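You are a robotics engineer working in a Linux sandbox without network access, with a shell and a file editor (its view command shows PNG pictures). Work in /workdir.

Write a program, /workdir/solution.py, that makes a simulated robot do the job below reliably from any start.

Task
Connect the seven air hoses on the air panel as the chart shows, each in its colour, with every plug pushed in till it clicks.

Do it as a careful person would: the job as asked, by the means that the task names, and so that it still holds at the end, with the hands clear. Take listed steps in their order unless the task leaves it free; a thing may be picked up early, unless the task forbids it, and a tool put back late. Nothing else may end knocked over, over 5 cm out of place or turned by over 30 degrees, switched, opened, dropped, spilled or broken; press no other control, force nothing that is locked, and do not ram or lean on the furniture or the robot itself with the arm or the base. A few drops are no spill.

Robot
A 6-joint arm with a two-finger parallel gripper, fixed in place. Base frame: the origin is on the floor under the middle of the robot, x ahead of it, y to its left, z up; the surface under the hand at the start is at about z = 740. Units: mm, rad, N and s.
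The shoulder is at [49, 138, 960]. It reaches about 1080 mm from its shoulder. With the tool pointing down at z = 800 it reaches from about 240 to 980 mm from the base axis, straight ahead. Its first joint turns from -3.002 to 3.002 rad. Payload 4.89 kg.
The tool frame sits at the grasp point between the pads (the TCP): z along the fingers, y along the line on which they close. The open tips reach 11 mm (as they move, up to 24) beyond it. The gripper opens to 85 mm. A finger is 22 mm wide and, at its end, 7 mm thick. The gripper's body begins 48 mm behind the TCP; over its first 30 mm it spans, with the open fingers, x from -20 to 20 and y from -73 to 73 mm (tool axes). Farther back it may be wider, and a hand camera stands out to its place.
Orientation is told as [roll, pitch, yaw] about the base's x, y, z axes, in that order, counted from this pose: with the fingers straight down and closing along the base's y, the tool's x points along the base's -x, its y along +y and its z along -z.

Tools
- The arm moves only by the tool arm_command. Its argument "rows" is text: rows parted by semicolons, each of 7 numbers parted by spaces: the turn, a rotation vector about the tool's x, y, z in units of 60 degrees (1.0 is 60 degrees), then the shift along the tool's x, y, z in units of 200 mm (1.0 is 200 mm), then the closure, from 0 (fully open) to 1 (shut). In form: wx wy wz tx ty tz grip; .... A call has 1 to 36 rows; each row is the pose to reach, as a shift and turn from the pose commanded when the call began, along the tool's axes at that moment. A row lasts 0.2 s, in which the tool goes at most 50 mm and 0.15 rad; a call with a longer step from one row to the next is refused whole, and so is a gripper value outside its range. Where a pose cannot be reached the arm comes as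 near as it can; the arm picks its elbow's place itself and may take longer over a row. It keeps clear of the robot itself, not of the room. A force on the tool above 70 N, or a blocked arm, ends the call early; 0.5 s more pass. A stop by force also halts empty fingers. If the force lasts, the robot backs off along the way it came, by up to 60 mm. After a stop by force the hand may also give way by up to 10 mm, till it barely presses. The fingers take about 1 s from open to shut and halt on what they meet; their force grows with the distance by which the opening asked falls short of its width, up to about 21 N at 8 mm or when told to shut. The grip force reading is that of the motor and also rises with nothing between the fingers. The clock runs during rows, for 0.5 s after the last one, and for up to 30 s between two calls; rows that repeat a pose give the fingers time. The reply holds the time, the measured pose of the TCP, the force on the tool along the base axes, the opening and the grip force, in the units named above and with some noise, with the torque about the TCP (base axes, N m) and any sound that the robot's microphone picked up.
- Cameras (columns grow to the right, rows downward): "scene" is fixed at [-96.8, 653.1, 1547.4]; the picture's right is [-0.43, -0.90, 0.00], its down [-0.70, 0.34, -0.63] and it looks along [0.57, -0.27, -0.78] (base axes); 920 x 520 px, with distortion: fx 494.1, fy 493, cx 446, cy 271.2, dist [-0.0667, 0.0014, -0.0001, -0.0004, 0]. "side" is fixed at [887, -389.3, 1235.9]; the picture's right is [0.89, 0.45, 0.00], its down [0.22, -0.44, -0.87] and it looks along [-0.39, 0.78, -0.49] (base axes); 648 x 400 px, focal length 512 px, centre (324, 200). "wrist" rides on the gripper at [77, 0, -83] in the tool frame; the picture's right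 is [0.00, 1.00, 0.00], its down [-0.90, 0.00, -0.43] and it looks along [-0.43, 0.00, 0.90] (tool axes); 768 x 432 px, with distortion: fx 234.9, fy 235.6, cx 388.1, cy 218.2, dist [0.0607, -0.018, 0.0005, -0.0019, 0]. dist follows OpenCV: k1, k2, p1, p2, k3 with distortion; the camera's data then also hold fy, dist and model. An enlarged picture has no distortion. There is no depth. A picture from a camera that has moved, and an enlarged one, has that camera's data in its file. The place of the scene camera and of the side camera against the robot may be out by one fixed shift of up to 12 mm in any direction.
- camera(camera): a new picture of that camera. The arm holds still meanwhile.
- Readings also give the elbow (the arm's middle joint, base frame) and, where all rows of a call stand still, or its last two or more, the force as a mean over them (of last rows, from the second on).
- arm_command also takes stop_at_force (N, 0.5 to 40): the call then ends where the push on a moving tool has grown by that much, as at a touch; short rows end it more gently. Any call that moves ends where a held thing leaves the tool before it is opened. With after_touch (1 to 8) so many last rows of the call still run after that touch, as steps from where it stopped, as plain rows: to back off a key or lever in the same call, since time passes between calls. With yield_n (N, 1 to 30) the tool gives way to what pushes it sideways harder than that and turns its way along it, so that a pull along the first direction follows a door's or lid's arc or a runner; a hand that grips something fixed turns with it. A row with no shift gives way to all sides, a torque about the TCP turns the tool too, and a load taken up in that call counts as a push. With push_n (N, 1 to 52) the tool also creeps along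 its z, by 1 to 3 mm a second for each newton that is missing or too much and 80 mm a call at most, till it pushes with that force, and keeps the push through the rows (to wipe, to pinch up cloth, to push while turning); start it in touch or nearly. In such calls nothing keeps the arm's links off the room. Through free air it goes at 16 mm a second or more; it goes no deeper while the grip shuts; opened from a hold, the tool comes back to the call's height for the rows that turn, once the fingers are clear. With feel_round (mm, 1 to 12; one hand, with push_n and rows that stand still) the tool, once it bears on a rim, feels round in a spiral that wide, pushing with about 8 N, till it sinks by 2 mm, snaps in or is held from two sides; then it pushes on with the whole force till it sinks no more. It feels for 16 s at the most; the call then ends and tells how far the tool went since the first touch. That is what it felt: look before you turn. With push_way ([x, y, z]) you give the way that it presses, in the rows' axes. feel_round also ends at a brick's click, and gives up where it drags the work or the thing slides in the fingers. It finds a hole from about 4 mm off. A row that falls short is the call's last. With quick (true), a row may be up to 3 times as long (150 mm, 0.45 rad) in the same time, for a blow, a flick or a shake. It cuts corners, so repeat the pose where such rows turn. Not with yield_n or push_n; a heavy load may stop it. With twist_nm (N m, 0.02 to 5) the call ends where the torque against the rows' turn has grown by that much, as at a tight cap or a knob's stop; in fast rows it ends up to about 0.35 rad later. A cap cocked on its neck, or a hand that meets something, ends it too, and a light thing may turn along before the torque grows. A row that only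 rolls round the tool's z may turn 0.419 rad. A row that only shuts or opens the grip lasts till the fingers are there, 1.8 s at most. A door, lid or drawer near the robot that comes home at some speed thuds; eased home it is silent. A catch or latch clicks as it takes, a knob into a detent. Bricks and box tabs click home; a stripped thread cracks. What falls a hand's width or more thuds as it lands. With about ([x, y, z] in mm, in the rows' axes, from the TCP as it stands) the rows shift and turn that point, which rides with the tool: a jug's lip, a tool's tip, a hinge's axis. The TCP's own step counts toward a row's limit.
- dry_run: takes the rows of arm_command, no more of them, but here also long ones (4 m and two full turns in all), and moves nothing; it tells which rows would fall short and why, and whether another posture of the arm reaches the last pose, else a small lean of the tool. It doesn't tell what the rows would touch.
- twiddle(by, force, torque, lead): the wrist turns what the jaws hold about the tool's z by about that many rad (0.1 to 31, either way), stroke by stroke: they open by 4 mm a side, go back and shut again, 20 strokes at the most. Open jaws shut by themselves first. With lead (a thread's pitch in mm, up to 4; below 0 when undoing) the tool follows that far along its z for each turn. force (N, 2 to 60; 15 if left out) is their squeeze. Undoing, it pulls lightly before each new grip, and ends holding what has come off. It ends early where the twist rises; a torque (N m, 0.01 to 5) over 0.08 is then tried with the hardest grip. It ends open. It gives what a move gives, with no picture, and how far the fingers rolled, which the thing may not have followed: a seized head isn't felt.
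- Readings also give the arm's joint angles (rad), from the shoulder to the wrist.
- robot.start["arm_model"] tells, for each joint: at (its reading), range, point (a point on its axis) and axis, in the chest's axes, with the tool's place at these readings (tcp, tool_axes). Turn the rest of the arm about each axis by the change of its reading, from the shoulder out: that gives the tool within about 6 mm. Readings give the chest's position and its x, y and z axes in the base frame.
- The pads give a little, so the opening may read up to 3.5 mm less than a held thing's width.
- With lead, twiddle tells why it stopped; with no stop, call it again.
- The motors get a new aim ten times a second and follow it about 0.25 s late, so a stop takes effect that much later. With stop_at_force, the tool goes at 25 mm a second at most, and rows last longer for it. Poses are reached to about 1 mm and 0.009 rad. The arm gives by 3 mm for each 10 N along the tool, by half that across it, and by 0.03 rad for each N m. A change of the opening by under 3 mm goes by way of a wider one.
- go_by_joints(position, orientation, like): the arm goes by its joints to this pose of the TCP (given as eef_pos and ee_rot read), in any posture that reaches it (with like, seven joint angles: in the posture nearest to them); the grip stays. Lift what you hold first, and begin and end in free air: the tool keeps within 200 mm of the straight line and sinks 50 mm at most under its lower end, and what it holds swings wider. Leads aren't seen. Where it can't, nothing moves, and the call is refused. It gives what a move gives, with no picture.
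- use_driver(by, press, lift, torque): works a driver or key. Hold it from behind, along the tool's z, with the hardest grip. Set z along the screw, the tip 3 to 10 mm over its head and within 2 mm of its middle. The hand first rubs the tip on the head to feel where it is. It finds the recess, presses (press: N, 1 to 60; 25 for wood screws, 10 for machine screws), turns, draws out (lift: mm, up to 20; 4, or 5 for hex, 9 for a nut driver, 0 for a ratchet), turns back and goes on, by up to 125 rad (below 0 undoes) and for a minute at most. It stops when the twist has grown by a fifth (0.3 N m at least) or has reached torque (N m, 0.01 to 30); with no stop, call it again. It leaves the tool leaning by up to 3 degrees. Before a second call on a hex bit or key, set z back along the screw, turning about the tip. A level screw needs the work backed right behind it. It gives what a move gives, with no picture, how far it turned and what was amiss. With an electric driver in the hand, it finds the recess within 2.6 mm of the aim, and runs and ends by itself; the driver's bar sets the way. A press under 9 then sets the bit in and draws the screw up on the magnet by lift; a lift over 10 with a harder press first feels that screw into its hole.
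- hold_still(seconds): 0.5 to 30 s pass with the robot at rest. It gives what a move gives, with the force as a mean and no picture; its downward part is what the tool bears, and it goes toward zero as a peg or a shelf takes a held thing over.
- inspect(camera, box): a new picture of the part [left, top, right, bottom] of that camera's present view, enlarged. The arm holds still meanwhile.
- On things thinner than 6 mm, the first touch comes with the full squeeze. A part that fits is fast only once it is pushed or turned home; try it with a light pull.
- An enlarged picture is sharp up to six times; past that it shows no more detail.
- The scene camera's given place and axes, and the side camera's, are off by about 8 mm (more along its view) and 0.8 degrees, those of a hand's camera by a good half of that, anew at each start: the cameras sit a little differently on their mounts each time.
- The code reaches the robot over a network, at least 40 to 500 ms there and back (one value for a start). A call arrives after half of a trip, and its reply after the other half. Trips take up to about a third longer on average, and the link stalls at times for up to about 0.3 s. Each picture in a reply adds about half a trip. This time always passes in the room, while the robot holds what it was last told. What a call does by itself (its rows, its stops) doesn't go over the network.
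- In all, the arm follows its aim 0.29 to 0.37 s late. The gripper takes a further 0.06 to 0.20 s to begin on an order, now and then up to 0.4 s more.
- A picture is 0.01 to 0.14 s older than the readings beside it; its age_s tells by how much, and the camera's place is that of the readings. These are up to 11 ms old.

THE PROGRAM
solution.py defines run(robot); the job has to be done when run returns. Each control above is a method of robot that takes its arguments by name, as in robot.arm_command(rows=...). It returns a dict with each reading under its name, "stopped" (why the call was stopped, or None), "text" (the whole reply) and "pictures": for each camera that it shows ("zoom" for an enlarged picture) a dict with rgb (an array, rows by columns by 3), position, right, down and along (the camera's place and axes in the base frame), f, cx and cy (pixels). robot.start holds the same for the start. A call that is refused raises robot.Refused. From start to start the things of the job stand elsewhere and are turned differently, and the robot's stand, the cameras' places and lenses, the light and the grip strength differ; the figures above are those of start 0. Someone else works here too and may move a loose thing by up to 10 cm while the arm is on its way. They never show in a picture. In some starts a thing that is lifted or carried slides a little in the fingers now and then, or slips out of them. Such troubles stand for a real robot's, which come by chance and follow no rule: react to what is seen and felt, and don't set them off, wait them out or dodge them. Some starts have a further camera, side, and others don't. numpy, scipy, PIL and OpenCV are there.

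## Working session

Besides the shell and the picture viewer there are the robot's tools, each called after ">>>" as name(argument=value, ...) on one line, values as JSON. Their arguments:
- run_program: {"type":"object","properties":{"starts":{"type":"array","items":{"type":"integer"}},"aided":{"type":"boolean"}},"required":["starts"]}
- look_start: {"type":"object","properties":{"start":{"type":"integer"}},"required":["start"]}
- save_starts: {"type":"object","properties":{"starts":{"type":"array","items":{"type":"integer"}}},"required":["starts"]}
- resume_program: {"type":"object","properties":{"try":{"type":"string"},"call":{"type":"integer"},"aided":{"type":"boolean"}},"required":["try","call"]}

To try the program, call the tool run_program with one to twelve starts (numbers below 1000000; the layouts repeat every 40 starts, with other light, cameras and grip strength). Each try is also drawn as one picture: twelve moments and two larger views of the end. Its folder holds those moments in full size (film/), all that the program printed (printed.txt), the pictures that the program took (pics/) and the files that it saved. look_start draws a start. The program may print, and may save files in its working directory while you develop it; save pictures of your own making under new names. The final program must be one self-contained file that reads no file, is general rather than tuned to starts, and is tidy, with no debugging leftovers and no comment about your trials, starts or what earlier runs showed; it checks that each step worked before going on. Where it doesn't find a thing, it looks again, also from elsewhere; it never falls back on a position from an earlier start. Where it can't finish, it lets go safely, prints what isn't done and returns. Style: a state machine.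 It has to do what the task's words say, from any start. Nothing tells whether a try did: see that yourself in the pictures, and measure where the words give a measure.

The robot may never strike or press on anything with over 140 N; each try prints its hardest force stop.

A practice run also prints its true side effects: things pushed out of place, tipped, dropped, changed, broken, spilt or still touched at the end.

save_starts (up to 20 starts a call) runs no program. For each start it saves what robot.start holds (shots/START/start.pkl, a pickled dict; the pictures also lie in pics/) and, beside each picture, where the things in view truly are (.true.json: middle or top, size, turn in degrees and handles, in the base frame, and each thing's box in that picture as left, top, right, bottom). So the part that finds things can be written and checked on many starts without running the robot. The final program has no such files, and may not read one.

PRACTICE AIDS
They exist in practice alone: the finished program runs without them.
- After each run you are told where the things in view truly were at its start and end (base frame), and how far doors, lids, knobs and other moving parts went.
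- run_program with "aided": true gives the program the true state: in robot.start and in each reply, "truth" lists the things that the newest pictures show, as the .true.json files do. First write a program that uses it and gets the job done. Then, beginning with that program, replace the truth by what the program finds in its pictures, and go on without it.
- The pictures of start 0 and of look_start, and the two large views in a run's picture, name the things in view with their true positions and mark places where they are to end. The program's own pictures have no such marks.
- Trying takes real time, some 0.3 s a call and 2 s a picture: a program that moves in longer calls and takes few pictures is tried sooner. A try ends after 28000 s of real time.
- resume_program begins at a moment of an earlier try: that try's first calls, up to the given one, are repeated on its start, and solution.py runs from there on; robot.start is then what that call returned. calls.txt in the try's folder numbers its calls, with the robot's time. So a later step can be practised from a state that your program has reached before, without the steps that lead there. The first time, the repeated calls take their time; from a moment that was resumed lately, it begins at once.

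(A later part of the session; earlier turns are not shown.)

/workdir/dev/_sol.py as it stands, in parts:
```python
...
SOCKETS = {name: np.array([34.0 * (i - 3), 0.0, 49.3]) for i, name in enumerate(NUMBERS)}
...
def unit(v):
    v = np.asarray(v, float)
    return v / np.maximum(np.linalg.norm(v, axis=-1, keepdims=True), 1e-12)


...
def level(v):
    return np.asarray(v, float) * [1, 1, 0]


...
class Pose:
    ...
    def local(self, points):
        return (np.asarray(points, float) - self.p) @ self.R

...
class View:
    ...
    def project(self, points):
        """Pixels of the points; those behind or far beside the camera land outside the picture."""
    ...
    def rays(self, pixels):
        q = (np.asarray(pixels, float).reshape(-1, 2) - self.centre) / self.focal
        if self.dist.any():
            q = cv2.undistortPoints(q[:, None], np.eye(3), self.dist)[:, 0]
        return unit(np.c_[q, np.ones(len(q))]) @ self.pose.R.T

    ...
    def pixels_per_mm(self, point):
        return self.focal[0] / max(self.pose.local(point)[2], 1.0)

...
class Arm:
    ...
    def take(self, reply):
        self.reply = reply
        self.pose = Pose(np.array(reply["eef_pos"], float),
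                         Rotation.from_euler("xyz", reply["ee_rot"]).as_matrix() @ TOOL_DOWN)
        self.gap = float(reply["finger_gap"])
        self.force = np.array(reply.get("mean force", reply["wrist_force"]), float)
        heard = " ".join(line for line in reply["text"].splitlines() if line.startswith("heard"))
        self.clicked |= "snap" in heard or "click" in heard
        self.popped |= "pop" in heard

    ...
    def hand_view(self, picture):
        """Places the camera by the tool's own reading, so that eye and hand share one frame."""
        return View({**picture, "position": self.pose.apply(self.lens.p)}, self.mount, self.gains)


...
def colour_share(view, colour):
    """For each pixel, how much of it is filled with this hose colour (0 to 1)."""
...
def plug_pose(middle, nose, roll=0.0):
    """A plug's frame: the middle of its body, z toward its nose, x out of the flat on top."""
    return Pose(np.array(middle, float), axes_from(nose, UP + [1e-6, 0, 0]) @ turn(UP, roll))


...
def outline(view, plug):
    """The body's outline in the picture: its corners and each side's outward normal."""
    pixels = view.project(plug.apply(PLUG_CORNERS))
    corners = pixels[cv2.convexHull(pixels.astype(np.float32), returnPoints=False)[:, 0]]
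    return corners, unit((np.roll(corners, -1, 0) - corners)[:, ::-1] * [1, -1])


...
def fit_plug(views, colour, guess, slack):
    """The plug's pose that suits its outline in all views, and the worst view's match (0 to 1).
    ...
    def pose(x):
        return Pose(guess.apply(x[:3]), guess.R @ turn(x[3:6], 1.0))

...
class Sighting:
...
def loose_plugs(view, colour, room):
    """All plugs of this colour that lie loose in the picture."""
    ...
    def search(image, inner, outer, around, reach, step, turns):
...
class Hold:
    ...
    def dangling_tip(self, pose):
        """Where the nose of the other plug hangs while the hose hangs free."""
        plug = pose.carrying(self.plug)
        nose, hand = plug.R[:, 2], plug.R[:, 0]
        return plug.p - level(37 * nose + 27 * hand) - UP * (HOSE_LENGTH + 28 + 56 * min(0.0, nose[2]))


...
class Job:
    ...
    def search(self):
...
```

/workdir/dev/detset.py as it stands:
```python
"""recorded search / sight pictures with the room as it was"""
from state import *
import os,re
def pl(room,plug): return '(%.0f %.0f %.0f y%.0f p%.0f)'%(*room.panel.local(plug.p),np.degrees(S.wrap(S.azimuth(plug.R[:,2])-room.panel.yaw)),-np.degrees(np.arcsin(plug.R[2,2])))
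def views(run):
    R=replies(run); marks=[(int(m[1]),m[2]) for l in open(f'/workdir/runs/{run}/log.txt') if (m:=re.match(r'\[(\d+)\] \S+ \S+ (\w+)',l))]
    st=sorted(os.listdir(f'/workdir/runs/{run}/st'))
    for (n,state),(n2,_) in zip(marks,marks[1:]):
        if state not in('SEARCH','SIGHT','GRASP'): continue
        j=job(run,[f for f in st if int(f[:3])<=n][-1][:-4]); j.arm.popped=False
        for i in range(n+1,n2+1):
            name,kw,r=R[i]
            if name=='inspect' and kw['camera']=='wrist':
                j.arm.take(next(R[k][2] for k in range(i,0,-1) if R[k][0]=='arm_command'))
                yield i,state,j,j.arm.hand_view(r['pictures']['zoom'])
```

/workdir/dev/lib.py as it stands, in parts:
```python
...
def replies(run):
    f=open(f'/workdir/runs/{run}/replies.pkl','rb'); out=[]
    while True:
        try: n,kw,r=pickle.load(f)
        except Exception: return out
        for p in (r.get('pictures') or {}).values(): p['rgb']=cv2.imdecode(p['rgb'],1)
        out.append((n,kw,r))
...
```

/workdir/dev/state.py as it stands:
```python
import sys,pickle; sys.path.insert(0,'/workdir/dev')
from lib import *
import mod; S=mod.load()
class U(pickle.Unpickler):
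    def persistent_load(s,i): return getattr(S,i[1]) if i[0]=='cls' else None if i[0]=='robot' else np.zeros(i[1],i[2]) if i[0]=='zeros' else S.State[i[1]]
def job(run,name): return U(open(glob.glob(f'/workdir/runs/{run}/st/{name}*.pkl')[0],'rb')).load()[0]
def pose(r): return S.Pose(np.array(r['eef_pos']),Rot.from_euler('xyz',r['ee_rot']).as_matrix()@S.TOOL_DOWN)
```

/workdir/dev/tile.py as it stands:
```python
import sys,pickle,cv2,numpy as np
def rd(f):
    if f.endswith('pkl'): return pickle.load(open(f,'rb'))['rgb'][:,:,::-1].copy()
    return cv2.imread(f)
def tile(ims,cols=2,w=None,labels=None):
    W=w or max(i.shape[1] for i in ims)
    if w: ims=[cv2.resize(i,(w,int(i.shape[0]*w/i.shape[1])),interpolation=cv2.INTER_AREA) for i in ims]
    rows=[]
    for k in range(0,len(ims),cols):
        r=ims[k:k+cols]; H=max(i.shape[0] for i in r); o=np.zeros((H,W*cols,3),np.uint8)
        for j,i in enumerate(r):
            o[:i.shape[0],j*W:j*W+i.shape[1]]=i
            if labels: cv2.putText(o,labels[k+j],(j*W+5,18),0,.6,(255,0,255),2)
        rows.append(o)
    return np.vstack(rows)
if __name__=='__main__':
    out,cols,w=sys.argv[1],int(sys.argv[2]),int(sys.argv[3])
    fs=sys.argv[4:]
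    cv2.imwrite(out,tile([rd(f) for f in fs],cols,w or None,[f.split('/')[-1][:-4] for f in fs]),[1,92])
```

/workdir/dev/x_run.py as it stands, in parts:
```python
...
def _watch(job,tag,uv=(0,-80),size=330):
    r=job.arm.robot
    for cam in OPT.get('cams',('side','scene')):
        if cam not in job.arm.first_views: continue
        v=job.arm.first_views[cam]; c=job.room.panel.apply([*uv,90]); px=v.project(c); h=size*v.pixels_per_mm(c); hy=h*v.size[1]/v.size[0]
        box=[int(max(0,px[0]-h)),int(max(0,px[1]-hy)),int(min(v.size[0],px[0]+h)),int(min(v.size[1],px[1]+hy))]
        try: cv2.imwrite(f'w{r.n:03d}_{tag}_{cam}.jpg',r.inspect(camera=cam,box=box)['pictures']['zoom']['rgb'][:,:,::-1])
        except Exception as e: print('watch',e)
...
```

```bash
cd /workdir && cat dev/x_run.py; cat > /tmp/v.py <<'EOF'
from detset import *
from tile import tile
import sys
ims=[];labs=[]
for a in sys.argv[2:]:
    run,ns=a.split(':'); R=replies(run)
    for n in ns.split(','):
        for i in range(int(n),int(n)+40):
            name,kw,r=R[i]
            if name=='inspect' and kw['camera']=='wrist':
                ims.append(r['pictures']['zoom']['rgb'][:,:,::-1].copy()); labs.append(f'{run} {i}'); break
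cv2.imwrite('/workdir/view/a.jpg',tile(ims,int(sys.argv[1]),1500//int(sys.argv[1]),labs),[1,88])
EOF
dev/py /tmp/v.py 3 021_start63:366,370,471,475 021_start68:122,126 021_start104:410,414 021_start41:47
```

```text
import io as _io, os as _os, traceback as _tb
class _P(_pk.Pickler):
    def persistent_id(s,o):
        if isinstance(o,type) and globals().get(o.__name__) is o and o.__module__==Pose.__module__: return ('cls',o.__name__)
        if isinstance(o,_Rec): return ('robot',)
        if isinstance(o,np.ndarray) and o.size>100000: return ('zeros',o.shape,o.dtype.str)
        if isinstance(o,State): return ('state',o.name)
class _U(_pk.Unpickler):
    def persistent_load(s,i): return globals()[i[1]] if i[0]=='cls' else s.robot if i[0]=='robot' else np.zeros(i[1],i[2]) if i[0]=='zeros' else State[i[1]]
def _watch(job,tag,uv=(0,-80),size=330):
    r=job.arm.robot
    for cam in OPT.get('cams',('side','scene')):
        if cam not in job.arm.first_views: continue
        v=job.arm.first_views[cam]; c=job.room.panel.apply([*uv,90]); px=v.project(c); h=size*v.pixels_per_mm(c); hy=h*v.size[1]/v.size[0]
        box=[int(max(0,px[0]-h)),int(max(0,px[1]-hy)),int(min(v.size[0],px[0]+h)),int(min(v.size[1],px[1]+hy))]
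        try: cv2.imwrite(f'w{r.n:03d}_{tag}_{cam}.jpg',r.inspect(camera=cam,box=box)['pictures']['zoom']['rgb'][:,:,::-1])
        except Exception as e: print('watch',e)
def _pl(job,plug): return '(%.1f %.1f %.1f) yaw %.0f pitch %.0f'%(*job.room.panel.local(plug.p),np.degrees(wrap(azimuth(plug.R[:,2])-job.room.panel.yaw)),-np.degrees(np.arcsin(plug.R[2,2])))
def run(robot):
    import sys
    out=sys.stdout; sys.stdout=open('log.txt','w',buffering=1)
    np.set_printoptions(suppress=True,precision=2,linewidth=160)
    robot=_Rec(robot)
    if OPT.get('resume'):
        u=_U(open(OPT['resume'],'rb')); u.robot=robot; job,state,robot.n=u.load()
        fresh=Job(type('R',(),{'start':_pk.load(open('/workdir/shots/0/start.pkl','rb'))})); [o.__dict__.setdefault(k,v) for o,f in ((job,fresh),(job.arm,fresh.arm)) for k,v in f.__dict__.items()]
    else: job,state=Job(robot),State.FIND_PANEL
    _os.makedirs('st',exist_ok=True)
    for name in ('locate_plug',):
        def wrapped(*a,_f=globals()[name]):
            s=_f(*a); print('   located',s and (_pl(job,s.plug),round(s.match,2))); return s
        globals()[name]=wrapped
    steps=0; trouble=0
    try:
        if 'exp' in globals(): exp(job); state=State.DONE
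        while state is not State.DONE:
            print(f'[{robot.n}] t={job.arm.reply["clock"]:.0f} real={_t.time()-robot.t0:.0f} {state.name} {job.link and job.link.number+job.link.letter}',
                  _pl(job,job.seen.plug)+' m%.2f'%job.seen.match if state is State.GRASP else ('held %s slant %.0f gap %.1f'%(job.hold.plug.p,np.degrees(np.arccos(job.hold.plug.R[2,2])),job.arm.gap) if job.hold else ''))
            if state.name in OPT.get('watch',()) and job.room: _watch(job,state.name)
            for v in list(job.arm.first_views.values())+([job.seen.view] if job.seen else []): v.cache.clear()
            if state.name in ('NEXT_HOSE','SIGHT','CARRY','INSERT','RECOVER','MOVE_HOSE','FINISH','CHECK','SEARCH'):
                with open(f'st/{robot.n:03d}_{state.name}.pkl','wb') as f: _P(f).dump((job,state,robot.n))
            if state.name in ('CARRY','INSERT') and OPT.get('inhand'): job.arm.picture(job.arm.pose.apply(job.hold.plug.p),32)
            if state is State.NEXT_HOSE and len(job.room.plugged)>=OPT.get('plugs',99): break
            steps+=1
            if steps>OPT.get('steps',999): break
            state=job.step(state)
            if state is State.NEXT_HOSE and job.link and job.tether and job.link.free is not None: print('   free',job.room.panel.local(job.link.free).round())
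            trouble+=state is State.RECOVER
            if trouble>OPT.get('trouble',3) or _t.time()-robot.t0>OPT.get('real',1500):
                print('dev stop'); OPT['steps']=0
    except Exception: print(_tb.format_exc()); print(_tb.format_exc()[-400:],file=out)
    sys.stdout=out
    print('plugged',''.join(sorted(job.room.plugged)),'clock',job.arm.reply['clock'],'real %.0f'%(_t.time()-robot.t0))
```

View /workdir/view/a.jpg

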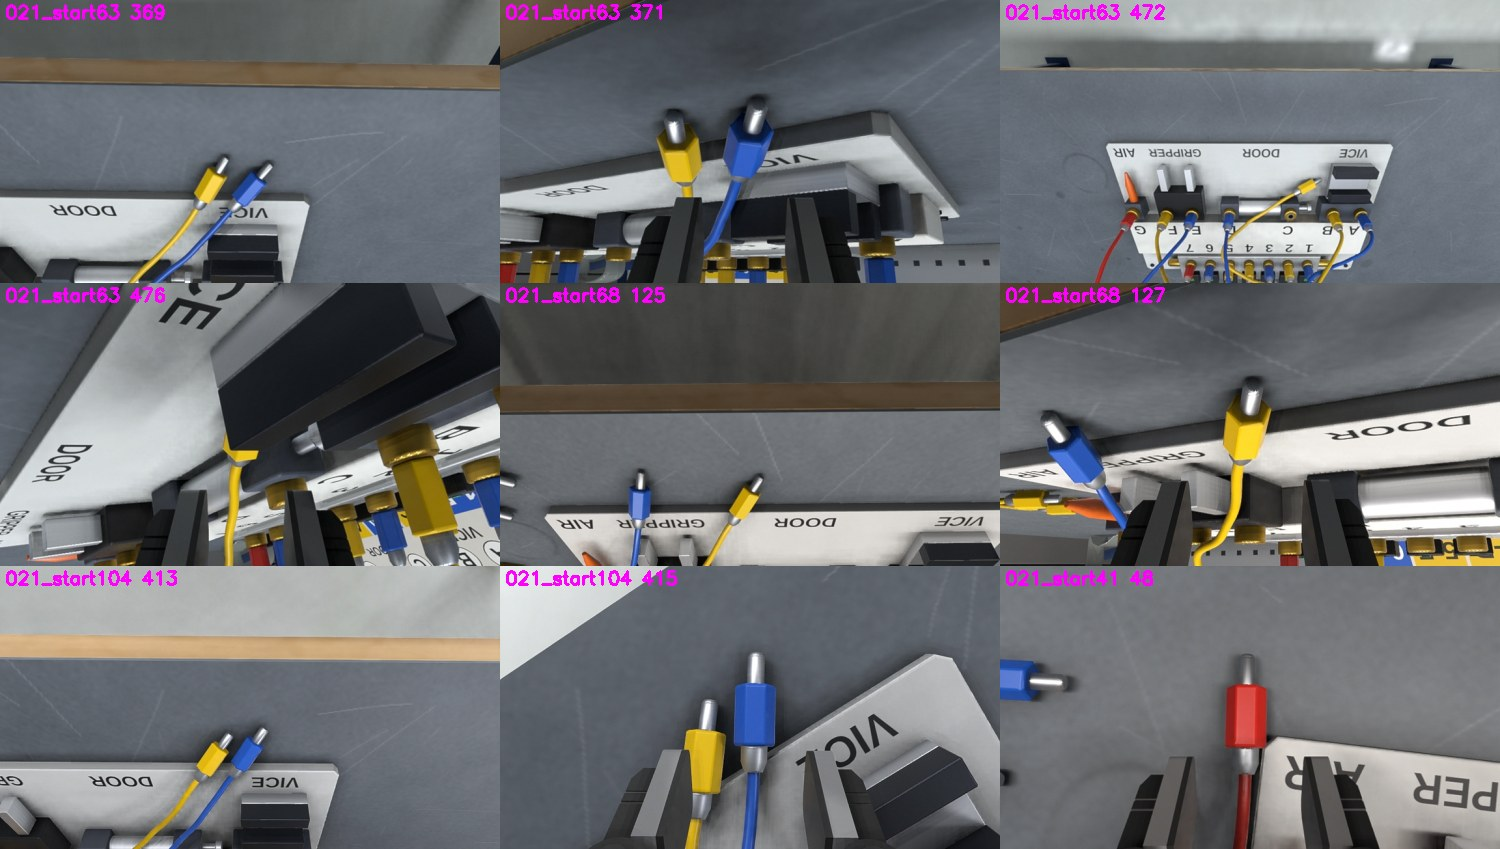

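```bash
cd /workdir && grep -h "hover\|free \[" runs/021_start104/log.txt runs/021_start63/log.txt runs/021_start43/log.txt | tr '\n' ' '; a=$(grep -h "hover" runs/021_start104/log.txt | awk '{print $2}' | head -8| paste -sd,); b=$(grep -h "hover" runs/021_start63/log.txt | awk '{print $2}' | head -8 | paste -sd,); dev/py /tmp/v.py 4 021_start104:$a 021_start63:$b
```

```text
   hover 31    free [ 167. -240.    0.]    hover 82    free [  87. -221.   13.]    hover 111    free [   2. -240.    0.]    hover 184    hover 202    free [  12. -238.    7.]    hover 233    hover 251    free [ -50. -227.   12.]    hover 282    hover 300    free [ -98. -223.   17.]    hover 332    hover 350    free [-125. -224.   12.]    hover 31    free [ 167. -240.    0.]    hover 81    free [ 153. -227.   16.]    hover 111    free [  68. -240.    0.]    hover 181    hover 199    free [  38. -229.   11.]    hover 229    free [ -61. -219.   13.]    hover 259    free [-122. -223.   13.]    hover 290    hover 308    free [-151. -219.   13.]    hover 31    free [ 167. -240.    0.]    hover 80    free [ 163. -235.    7.]    hover 109    free [  78. -240.    0.]    hover 179    free [  87. -226.   10.]    hover 209    free [  23. -223.   11.]    hover 240    hover 258    free [ -66. -219.   12.]    hover 289    hover 307    free [-222. -161.    7.] 
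```

View /workdir/view/a.jpg

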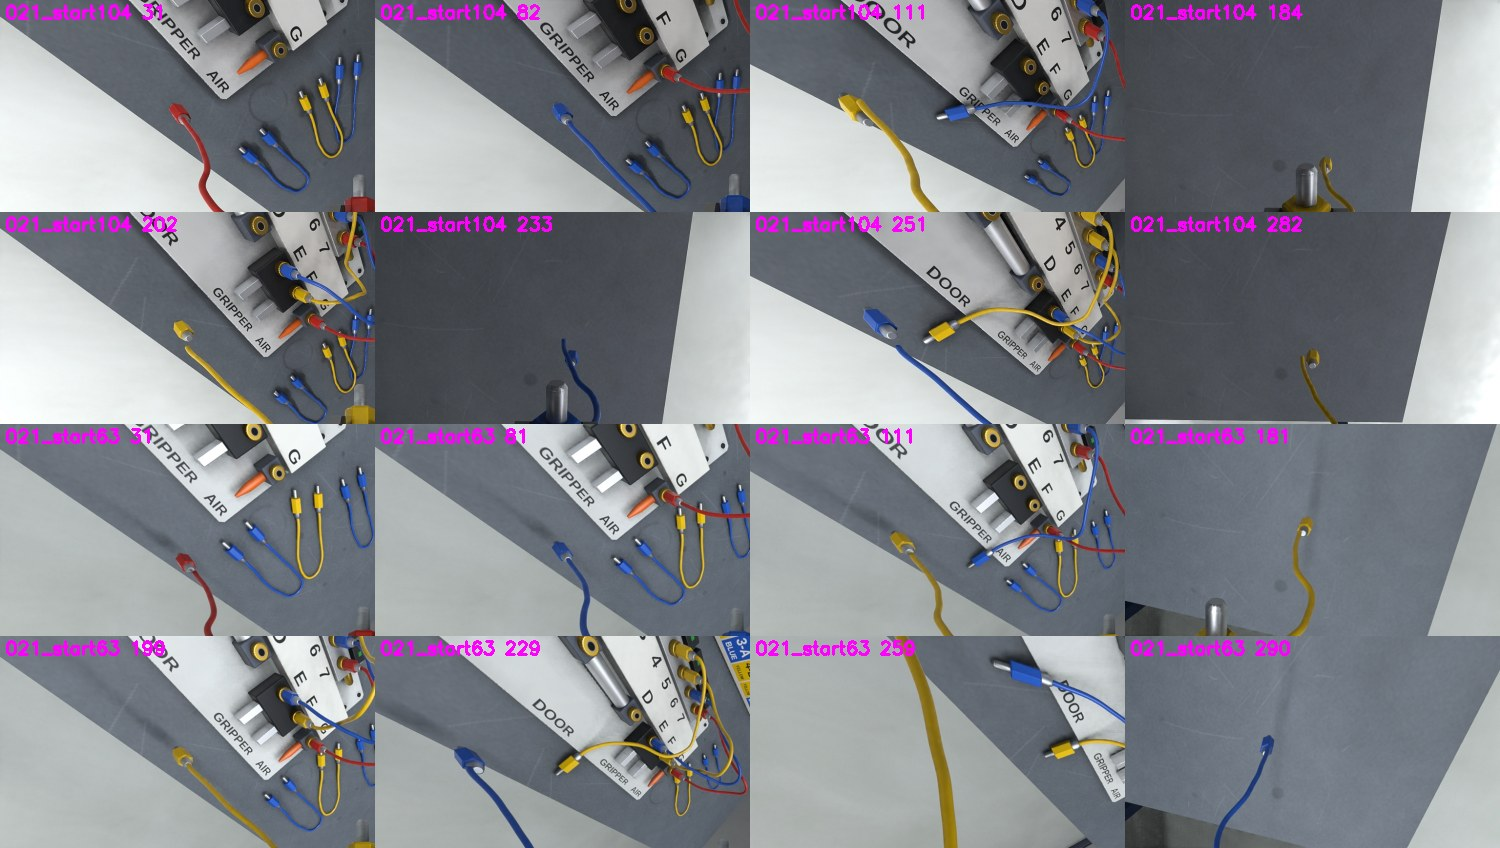

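```bash
cd /workdir && cat > /tmp/h.py <<'EOF'
from detset import *
np.set_printoptions(suppress=True,precision=0)
for d in sorted(glob.glob('/workdir/runs/021*')):
    run=d.split('/')[-1]; R=replies(run); lines=open(d+'/log.txt').read().splitlines()
    st=sorted(os.listdir(d+'/st'))
    for k,l in enumerate(lines):
        if not l.startswith('   hover'): continue
        head=next(x for x in lines[k::-1] if x.startswith('['))
        if 'CARRY' not in head: continue
        n=int(l.split()[1]); n0=int(head[1:head.index(']')])
        j=job(run,f'{n0:03d}_CARRY')
        j.arm.take(R[n-1][2]); v=j.arm.hand_view(R[n][2]['pictures']['zoom'])
        tip=j.hold.dangling_tip(j.arm.pose); mid=tip+S.UP*25
        mask=(S.colour_share(v,j.link.colour)>0.5).astype(np.uint8)
        depth=cv2.GaussianBlur(cv2.distanceTransform(mask,cv2.DIST_L2,5),(0,0),1.5)
        sc=v.pixels_per_mm(mid); px=v.project(mid)
        yy,xx=np.mgrid[:depth.shape[0],:depth.shape[1]]
        depth[np.hypot(xx-px[0],yy-px[1])>75*sc]=0
        r,c=np.unravel_index(depth.argmax(),depth.shape); ray=v.rays([c,r])[0]
        p=v.pose.p+ray*(mid[2]-v.pose.p[2])/ray[2]
        P=j.room.panel
        fin=next((x for x in lines[k:] if x.startswith('[') and 'GRASP '+j.link.number in x),'')
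        m=re.search(r'\((\S+) (\S+) (\S+)\) yaw (\S+)',fin)
        if not m: continue
        f=np.array([float(m[1]),float(m[2])]); a=P.local(tip)[:2]; h=P.local(p)[:2]
        print(run[9:],j.link.number,'aim',a,'hover off',h-a,'r%.1f'%(depth.max()/sc),'final off',f-a,'yaw',m[4],'resid',f-h,'dist %.0f'%np.linalg.norm(f-S.SOCKETS[j.link.number][:2]))
EOF
dev/py /tmp/h.py | sort -k2,2
```

```text
104 1 aim [-176. -241.] hover off [ -9. -19.] r8.5 final off [52. 17.] yaw -123 resid [62. 36.] dist 225
43 1 aim [-151. -240.] hover off [ 18. -36.] r6.5 final off [-70.  77.] yaw -147 resid [-88. 114.] dist 202
45 1 aim [-168. -241.] hover off [ -9. -27.] r8.4 final off [33. 17.] yaw -130 resid [41. 43.] dist 227
63 1 aim [-176. -241.] hover off [ 67. -59.] r3.0 final off [25. 28.] yaw -122 resid [-42.  87.] dist 218
68 1 aim [-178. -241.] hover off [  9. -67.] r3.0 final off [ 82. -22.] yaw -94 resid [73. 45.] dist 263
77 1 aim [-178. -242.] hover off [  3. -26.] r7.5 final off [159.  17.] yaw -87 resid [157.  43.] dist 239
104 2 aim [-135. -240.] hover off [-16. -12.] r8.4 final off [43. 21.] yaw -126 resid [58. 32.] dist 221
43 2 aim [ -63. -240.] hover off [ 15. -23.] r6.2 final off [-4. 21.] yaw -112 resid [-19.  43.] dist 219
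45 2 aim [ -69. -240.] hover off [-15. -47.] r7.2 final off [-14.  19.] yaw -115 resid [ 1. 66.] dist 221
63 2 aim [-143. -240.] hover off [ 53. -58.] r3.7 final off [26. 23.] yaw -130 resid [-26.  82.] dist 222
68 2 aim [ -77. -241.] hover off [ -6. -17.] r7.3 final off [-18.  20.] yaw -118 resid [-13.  37.] dist 223
77 2 aim [-110. -243.] hover off [  2. -32.] r7.0 final off [-2. 25.] yaw -136 resid [-5. 58.] dist 222
104 3 aim [ -72. -241.] hover off [  3. -17.] r7.2 final off [23. 15.] yaw -118 resid [20. 32.] dist 227
43 3 aim [   1. -240.] hover off [ -8. -29.] r6.2 final off [22. 18.] yaw -94 resid [30. 47.] dist 229
45 3 aim [   0. -240.] hover off [ 18. -22.] r6.1 final off [17. 12.] yaw -104 resid [-1. 33.] dist 234
63 3 aim [ -44. -238.] hover off [-23. -35.] r7.7 final off [-17.  21.] yaw -130 resid [ 6. 56.] dist 219
68 3 aim [  -1. -241.] hover off [ 19. -16.] r5.3 final off [ 9. 12.] yaw -98 resid [-10.  28.] dist 233
77 3 aim [   3. -240.] hover off [-21. -39.] r6.8 final off [-28.  19.] yaw -110 resid [-7. 58.] dist 221
104 4 aim [  66. -241.] hover off [ -7. -11.] r6.0 final off [-54.   2.] yaw -99 resid [-47.  13.] dist 239
43 4 aim [  64. -241.] hover off [  8. -23.] r5.4 final off [23. 13.] yaw -96 resid [15. 36.] dist 244
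45 4 aim [  64. -240.] hover off [  7. -34.] r5.5 final off [23.  8.] yaw -97 resid [16. 42.] dist 247
63 4 aim [  65. -240.] hover off [ -5. -12.] r5.8 final off [-28.  11.] yaw -89 resid [-23.  23.] dist 232
68 4 aim [  65. -241.] hover off [ -3. -14.] r5.7 final off [20. 10.] yaw -92 resid [23. 23.] dist 246
77 4 aim [  64. -241.] hover off [-22. -19.] r6.4 final off [25. 21.] yaw -96 resid [46. 40.] dist 237
104 5 aim [   2. -241.] hover off [-13. -25.] r7.7 final off [-88.   4.] yaw -128 resid [-75.  29.] dist 266
43 5 aim [  78. -240.] hover off [ -1. -18.] r6.2 final off [-18.   1.] yaw -104 resid [-16.  18.] dist 241
45 5 aim [   7. -240.] hover off [ 17. -42.] r6.4 final off [14. 23.] yaw -121 resid [-3. 65.] dist 218
62 5 aim [  44. -240.] hover off [ 0. 16.] r6.4 final off [41.  8.] yaw -110 resid [40. -9.] dist 238
62 5 aim [  44. -241.] hover off [12. -1.] r5.8 final off [-269.  361.] yaw -0 resid [-281.  362.] dist 285
63 5 aim [  68. -239.] hover off [-22. -19.] r6.7 final off [-44. -21.] yaw -100 resid [-22.  -2.] dist 260
68 5 aim [  29. -241.] hover off [-16.  -7.] r7.2 final off [ 6. 30.] yaw -115 resid [21. 37.] dist 210
77 5 aim [  68. -241.] hover off [-17. -33.] r6.9 final off [-24.  12.] yaw -108 resid [-7. 45.] dist 229
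104 6 aim [ 134. -240.] hover off [-8. -3.] r6.5 final off [-48.  20.] yaw -110 resid [-40.  23.] dist 221
43 6 aim [ 133. -239.] hover off [ 21. -23.] r5.6 final off [29.  4.] yaw -70 resid [ 9. 27.] dist 253
45 6 aim [ 132. -241.] hover off [  1. -19.] r6.7 final off [-39.  21.] yaw -105 resid [-39.  40.] dist 221
62 6 aim [ 133. -240.] hover off [  5. -22.] r6.1 final off [-4. 16.] yaw -98 resid [-9. 38.] dist 233
63 6 aim [ 134. -239.] hover off [  4. -14.] r6.0 final off [20. 17.] yaw -87 resid [16. 31.] dist 238
68 6 aim [ 133. -240.] hover off [  1. -18.] r6.4 final off [-19.  20.] yaw -103 resid [-19.  38.] dist 225
77 6 aim [ 133. -242.] hover off [  6. -21.] r5.7 final off [23. 20.] yaw -91 resid [17. 41.] dist 238
104 7 aim [ 166. -241.] hover off [-13.  -9.] r6.1 final off [30. 10.] yaw -89 resid [43. 19.] dist 249
41 7 aim [ 167. -239.] hover off [-10. -10.] r6.8 final off [40. 27.] yaw -84 resid [50. 36.] dist 237
43 7 aim [ 166. -240.] hover off [  2. -15.] r5.8 final off [29.  9.] yaw -89 resid [27. 23.] dist 250
45 7 aim [ 167. -240.] hover off [ -0. -17.] r5.8 final off [28.  9.] yaw -91 resid [28. 26.] dist 249
62 7 aim [ 167. -240.] hover off [ 17. -20.] r5.4 final off [51. -3.] yaw -64 resid [34. 17.] dist 269
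63 7 aim [ 169. -238.] hover off [ 12. -25.] r5.4 final off [11. 12.] yaw -88 resid [-0. 37.] dist 240
68 7 aim [ 168. -240.] hover off [ -0. -16.] r5.8 final off [24.  7.] yaw -87 resid [24. 23.] dist 250
77 7 aim [ 167. -240.] hover off [-10. -17.] r5.6 final off [-461.   97.] yaw 16 resid [-450.  115.] dist 421
77 7 aim [ 167. -241.] hover off [ -6. -21.] r5.1 final off [ 10. -16.] yaw -74 resid [16.  5.] dist 267
```

```bash
cd /workdir && awk '/^\[1(0[0-9]|1[0-2])\]/{p=1} /^\[165\]/{p=0} p' runs/021_start62/log.txt | cut -c1-150 | head -70; ls runs/021_start62/*.jpg
```

```text
[100] t=206 real=160 GRASP 5F (-325.5 -124.4 7.0) yaw 72 pitch 0 m0.88
   located ('(-324.7 -124.7 10.0) yaw 74 pitch 14', 0.85)
[107] t=222 real=169 CARRY 5F held [ 1.04  0.   21.84] slant 45 gap 16.1
   hover 111
[112] t=244 real=190 INSERT 5F held [ 1.04  0.   21.84] slant 45 gap 16.1
   press 13 [-0.1 -1.  14.2] [ 0.3 -0.5 -1. ] False
   press 6 [ 1.4 -0.1  5.4] [ 0.3 -0.1 -0.9] False
   press 2.5 [-1.  -0.3  2.3] [-0.09 -0.13 -0.01] False
   press -4 [0.7 0.9 0.8] [-1.04 -1.46  8.2 ] False
   press 5 [-2.6 -0.9  4.6] [0.3 1.2 0.6] False
   press 2.5 [-1.6  1.1  3.1] [-0.11  0.34  0.02] False
   press -4 [-1.2  0.8  1.3] [ 0.77 -0.74  8.58] False
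   press 5 [ 2.8 -1.1  4.3] [-0.3  0.2 -0.4] False
   press 2.5 [ 1.6 -0.7  2.8] [-0.36 -0.01 -0.17] False
   press -4 [ 2.4 -0.1 -1.8] [ 0.69 -1.6   4.7 ] False
   press -6.5 [ 2.3  0.2 -2.6] [-1.24 -2.4   7.49] False
   press 5 [-1.8 -3.   5.3] [-0.5 -0.3  0.5] False
   press 2.5 [-0.8 -0.7  2.6] [ 0.04  0.06 -0.21] False
   press -4 [-0.5 -0.5  1. ] [1.69 0.01 7.69] False
   press 5 [1.6 1.  4.8] [-0.1 -0.2 -0.3] False
   press 2.5 [0.8 1.5 2.8] [-0.08  0.03 -0.25] False
   press -4 [ 1.7  0.5 -1.9] [-1.37 -1.06  4.17] False
   press -6.5 [ 1.7  0.4 -2.9] [-1.41 -1.11  7.64] False
   press 5 [ 1.  -3.3  5. ] [-0.3  0.2 -0.4] False
   press 2.5 [ 0.5 -1.8  2.3] [ 0.11  0.01 -0.6 ] False
   press -4 [ 0.8 -0.2 -1.7] [2.88 1.15 4.18] False
   press -6.5 [ 0.6 -0.1 -2.8] [1.99 0.96 6.15] False
   press -10.5 [ 0.6  0.1 -4.9] [1.32 0.97 9.02] False
   press -14.5 [ 1.4  0.4 -5.4] [-0.17 -0.51 15.8 ] False
   press -17.0 [ 1.5  0.3 -6.1] [-0.19  0.22 18.47] False
   press 5 [-0.2  0.6  5.5] [ 0.5  0.  -0.3] False
   press 2.5 [-1.3  2.1  2.1] [ 0.26  0.19 -0.21] False
   press -4 [-0.2  2.2  1.3] [-0.82 -0.3   8.06] False
   press 5 [-5.  -0.1  5.3] [ 0.3 -0.1  0.4] False
   press 2.5 [-2.9  0.2  1.9] [ 0.37  0.12 -0.44] False
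   press -4 [-3.3  1.   1.1] [ 0.06 -1.89  7.85] False
   press 5 [ 3.6 -2.4  5.1] [-1.3 -0.4 -1.1] False
   press 2.5 [ 4.5 -0.7  1.9] [-0.25 -0.1   0.64] False
   press -4 [ 4.2 -0.   1.6] [-0.75 -1.54  8.24] False
   press 5 [-6.  -0.2  6.2] [ 0.7 -0.6  0.1] False
   press 2.5 [-5.5  0.6  1.9] [ 0.2   0.22 -0.07] False
   press -4 [-5.3  2.2  1.2] [-1.41 -1.69  8.01] False
   press 5 [ 5.1 -1.5  5.2] [-0.7  0.6  0.5] False
   press 2.5 [ 5.8 -2.   1.8] [-0.11  0.11 -0.45] False
   press -4 [ 6.8 -0.6  1.3] [-2.37 -1.88  7.35] False
INSERT: the plug didn't find the socket
[163] t=319 real=243 RECOVER 5F held [ 1.04  0.   21.84] slant 45 gap 16.1
runs/021_start62/w163_RECOVER_side.jpg
runs/021_start62/w164_RECOVER_scene.jpg
runs/021_start62/w165_RECOVER_side.jpg
runs/021_start62/w166_RECOVER_scene.jpg
runs/021_start62/w218_RECOVER_side.jpg
runs/021_start62/w219_RECOVER_scene.jpg
runs/021_start62/w224_RECOVER_side.jpg
runs/021_start62/w225_RECOVER_scene.jpg
runs/021_start62/w241_RECOVER_side.jpg
runs/021_start62/w242_RECOVER_scene.jpg
runs/021_start62/w250_RECOVER_side.jpg
runs/021_start62/w251_RECOVER_scene.jpg
runs/021_start62/w267_RECOVER_side.jpg
runs/021_start62/w268_RECOVER_scene.jpg
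runs/021_start62/w319_RECOVER_side.jpg
runs/021_start62/w320_RECOVER_scene.jpg
```

```bash
cd /workdir && awk '/^\[1[0-9]\]/{p=1} /RECOVER/{p=0; exit} p' runs/021_start77/log.txt | cut -c1-150 | head -50; ls runs/021_start77/*.jpg
```

```text
[14] t=22 real=23 READ_CHART None 
[16] t=25 real=26 NEXT_HOSE None 
[16] t=25 real=26 SEARCH 7G 
[18] t=28 real=29 SIGHT 7G 
[20] t=30 real=31 GRASP 7G (-281.1 -102.7 7.0) yaw -5 pitch 0 m1.00
   located ('(-281.1 -103.2 7.0) yaw -5 pitch -0', 0.91)
[27] t=42 real=39 CARRY 7G held [-3.1   0.   26.03] slant 45 gap 15.6
   hover 31
[32] t=60 real=68 INSERT 7G held [-3.1   0.   26.03] slant 45 gap 13.9
   press 13 [ 0.   0.4 12. ] [ 0.  -0.1  0.3] False
   press 6 [-0.3 -0.3  6.6] [-0.2 -0.4 -0.7] False
   press 2.5 [ 0.7 -0.   5.5] [-1.81  0.18  5.85] False
   press -4 [0.7 0.2 5.3] [-1.82 -1.59 17.73] False
   press 5 [-2.9  0.7 11.1] [ 0.3  0.1 -0.5] False
   press 2.5 [-1.6  1.3  8.9] [-0.26 -0.17  0.05] False
   press -4 [-0.8 -0.2  5.4] [-1.24 -0.3   5.74] False
   press -6.5 [-0.4 -0.2  5.2] [-2.02  0.45  9.96] False
   press 5 [ 2.4 -0.9 11.5] [-0.2 -0.6  0. ] False
   press 2.5 [ 1.7 -0.5  9.3] [-0.04 -0.33 -0.2 ] False
   press -4 [2.4 0.4 5.3] [-3.1  -1.17  9.41] False
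   press 5 [-0.6 -1.5 11. ] [ 0.7 -0.1 -0.5] False
   press 2.5 [-1.4 -1.7  9.1] [ 0.01  0.07 -0.49] False
   press -4 [-1.3 -1.5  5.3] [-0.57 -1.12  4.05] False
   press -6.5 [-1.1 -1.4  5.2] [-3.37 -1.5  11.24] False
   press 5 [ 1.8  1.8 11.2] [-0.1 -0.6 -0.3] False
   press 2.5 [0.2 2.7 8.4] [-0.31  0.35 -0.07] False
   press -4 [1.1 1.1 5.6] [-1.34  0.67  5.77] False
   press -6.5 [1.3 1.2 5.5] [-1.34 -0.84 10.52] False
   press 5 [-0.2 -0.6 11.7] [-0.2 -0.2 -0.2] False
   press 2.5 [ 1.3 -2.5  8.4] [ 0.09 -0.18 -0.22] False
   press -4 [ 1.2 -1.1  5.2] [-0.89 -1.48  6.37] False
   press -6.5 [ 1.1 -0.5  5.5] [-1.96 -1.67 11.08] False
   press 5 [-0.9  2.9 11.5] [0.1 0.4 0. ] False
   press 2.5 [-0.6  1.3  8.5] [-0.09  0.09  0.08] False
   press -4 [0.2 2.1 5.7] [-1.95 -0.65  8.21] False
   press 5 [-3.8  1.5 11.4] [ 0.7 -0.4  1.1] False
   press 2.5 [-4.4  0.6  8.2] [ 0.11 -0.08 -0.43] False
   press -4 [-3.7  0.5  5.7] [-0.72  0.6   4.69] False
   press -6.5 [-3.5  0.6  5.7] [-1.04 -0.45  8.29] False
   press 5 [ 4.5 -0.2 12. ] [ 0.4 -0.1  0.1] False
   press 2.5 [ 4.  -0.8  8.2] [ 0.06 -0.21 -0.41] False
   press -4 [3.3 0.4 5.6] [-2.31 -0.39  7.3 ] False
   press 5 [-5.6  2.  12. ] [-0.2  0.2  0.6] False
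   press 2.5 [-6.1  1.2  8.8] [-0.25 -0.31 -0.42] False
   press -4 [-5.   0.6  5.7] [-0.65 -0.57  6.4 ] False
   press -6.5 [-5.   0.7  5.6] [ 0.15 -0.61 12.11] False
   press 5 [ 6.  -0.3 11.8] [-0.4  0.1  0.3] False
   press 2.5 [ 6.4 -1.9  8.8] [-0.05 -0.1   0.05] False
   press -4 [ 5.9 -1.   5.7] [-1.43 -0.8   8.3 ] False
INSERT: the plug didn't find the socket
runs/021_start77/w083_RECOVER_side.jpg
runs/021_start77/w084_RECOVER_scene.jpg
runs/021_start77/w466_RECOVER_side.jpg
runs/021_start77/w467_RECOVER_scene.jpg
runs/021_start77/w548_FINISH_side.jpg
runs/021_start77/w549_FINISH_scene.jpg
```

```bash
cd /workdir && dev/py /tmp/v.py 4 021_start62:99,101,103,111 && cp view/a.jpg /tmp/r1.jpg && dev/py - <<'EOF'
import cv2,numpy as np
from tile import *
a=cv2.imread('/tmp/r1.jpg')
fs=['runs/021_start62/w163_RECOVER_side.jpg','runs/021_start77/w083_RECOVER_side.jpg','runs/021_start77/w466_RECOVER_side.jpg']
ims=[]
for f in fs:
    i=cv2.imread(f); h,w=i.shape[:2]; ims.append(i[h//6:h*4//6,w//4:w*3//4])
b=tile(ims,3,500,[f[5:-4] for f in fs])
cv2.imwrite('view/a.jpg',np.vstack([a,b]),[1,90])
EOF
```

```text
(no output)
```

View /workdir/view/a.jpg

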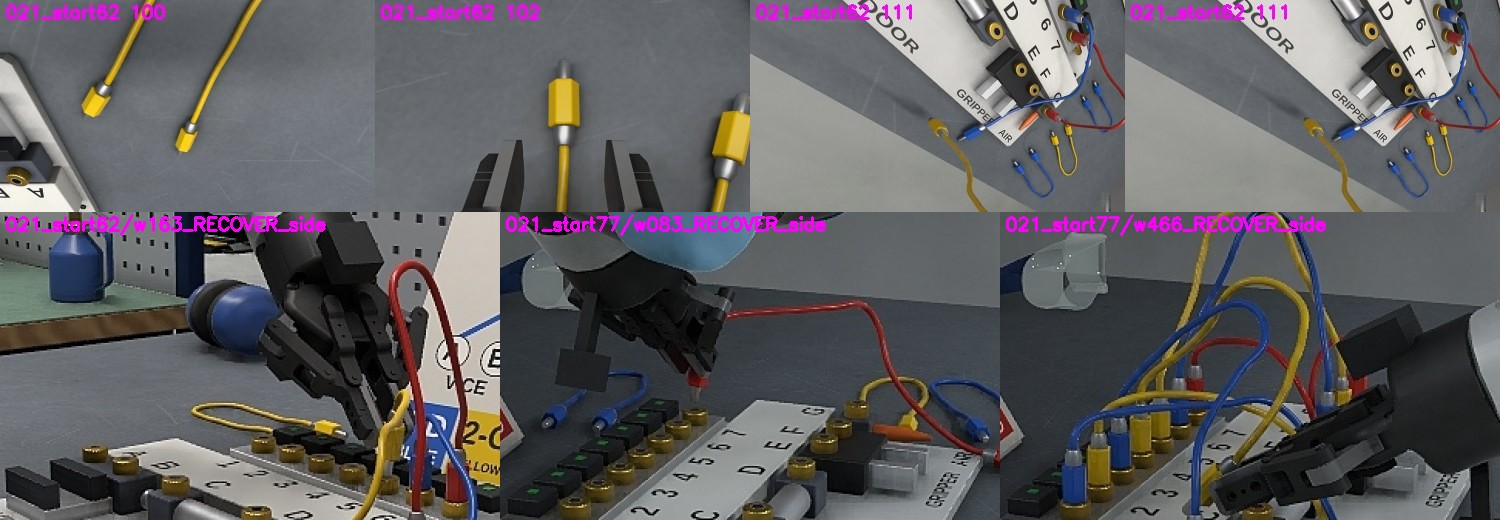

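```bash
cd /workdir && cat > /tmp/f.py <<'EOF'
from detset import *
import itertools
np.set_printoptions(suppress=True,precision=1)
V={i:(s,j,v) for i,s,j,v in itertools.takewhile(lambda t:t[0]<104,views('021_start62')) if i>=99}
(s,j,v1),(s2,j2,v2)=V[100],V[102]
room=j2.room; first=min(S.loose_plugs(v1,'yellow',room),key=lambda s:np.linalg.norm(room.panel.local(s.plug.p)-[-325,-124,7]))
sec=min(S.loose_plugs(v2,'yellow',room),key=lambda s:np.linalg.norm(room.panel.local(s.plug.p)-[-325,-124,7]))
print(pl(room,first.plug),first.match,pl(room,sec.plug),sec.match, room.panel.local(v1.pose.p),room.panel.local(v2.pose.p))
for pitch,roll in itertools.product((0,0.45),(0,np.pi/6)):
    nose=S.unit(S.level(sec.plug.R[:,2]))*np.cos(pitch)-S.UP*np.sin(pitch)
    p,m=S.fit_plug([v1,v2],'yellow',S.plug_pose(sec.plug.p,nose,roll),np.array([5,5,5,.6,.6,.5])); print(pl(room,p),room.panel.local(p.p),m)
p,m=S.fit_plug([v1,v2],'yellow',S.plug_pose(sec.plug.p,S.level(sec.plug.R[:,2])),np.array([0.5,8,8,0.5,0.01,0.03])); print('flat',room.panel.local(p.p),m)
ims=[]
for v in (v1,v2):
    im=v.rgb[:,:,::-1].copy(); c,_=S.outline(v,p); px=v.project(p.p); h=int(30*v.pixels_per_mm(p.p))
    sh=(S.colour_share(v,'yellow')*255).astype(np.uint8)
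    for a in (im,cv2.cvtColor(sh,cv2.COLOR_GRAY2BGR)):
        crop=cv2.resize(a[int(px[1])-h:int(px[1])+h,int(px[0])-h:int(px[0])+h],(360,360),interpolation=cv2.INTER_CUBIC)
        cc=((c-px.astype(int)+h+0.5)*180/h-0.5).astype(np.int32); cv2.polylines(crop,[cc],True,(255,0,255),1); ims.append(crop)
cv2.imwrite('view/a.jpg',np.hstack(ims))
# forces just before closing
for d in sorted(glob.glob('/workdir/runs/021*')+glob.glob('/workdir/runs/019*')):
    R=replies(d.split('/')[-1]); out=[]; prev=None
    for k,(name,kw,r) in enumerate(R):
        if name!='arm_command': continue
        g=float(kw['rows'].split()[-1])
        if g==1 and prev and prev[0]<1: out.append('%.0f/%.0f'%(prev[1][2],r['finger_gap']))
        prev=(g,r.get('mean force',r['wrist_force']))
    print(d[-6:],*out)
EOF
dev/py /tmp/f.py
```

```text
(-325 -124 7 y72 p0) 0.8846153846153846 (-324 -124 7 y73 p0) 0.896551724137931 [-330.7 -301.7  193.9] [-338.  -175.8  179.5]
(-325 -125 10 y73 p4) [-324.7 -124.9   10. ] 0.7058823529411765
(-325 -125 9 y73 p7) [-324.9 -125.4    8.9] 0.8214285714285714
(-325 -124 9 y74 p13) [-324.6 -124.5    8.8] 0.8363636363636363
(-325 -124 9 y74 p13) [-324.7 -124.5    8.8] 0.8363636363636363
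flat [-324.5 -124.2    7.8] 0.38461538461538464
tart49 0/16 14/14 -0/16 0/16 -0/16 2/16 -1/16 -0/16 0/16 0/16 -0/16 18/16 1/16 2/16 -0/16
tart56 0/16 -0/16 -0/16 0/16 -0/16 -0/16 1/16 -0/16 0/16 -1/16 -1/16 21/16 -0/16 -0/16 0/16 0/16
tart64 0/16 1/16 -0/16 -1/16
tart69 1/16 -0/16 -1/16 -1/16 1/16 1/16 -0/16 -0/16 1/16 1/16 -0/16 -0/16 -1/16 -0/16 20/16 0/16
art104 1/16 1/16 0/16 0/16 0/16 -0/16 -0/16 0/16 1/16 -0/16 0/16 0/16 -0/15 0/16 6/16 -0/16 4/16 0/16
tart41 1/16 5/9
tart43 -0/16 1/16 0/16 0/16 0/16 0/16 -0/16 1/16 -0/16 0/16 0/16 0/16 0/16 0/16 0/16 0/16
tart45 0/16 -0/16 -1/16 -1/16 0/14 -0/16 1/16 1/16 -0/16 0/16 0/15 1/16 1/16 0/16 0/16 -1/16
tart62 -0/16 0/16 -0/16 0/16 0/15 0/16 1/24 0/14 1/16
tart63 -0/16 0/16 0/16 0/16 0/16 -0/16 -1/16 0/16 -0/16 -0/16 0/16 0/14 0/16 1/16 10/16 0/14 0/14
tart68 -0/16 -0/16 0/16 1/16 1/15 2/16 -0/16 0/16 0/16 -1/16 1/16 -0/16 0/16 5/16
tart77 13/16 0/16 -0/16 0/16 0/16 0/16 -0/16 -0/16 1/16 -0/16 1/16 -0/16 1/16 21/17 3/16 0/16 0/14
```

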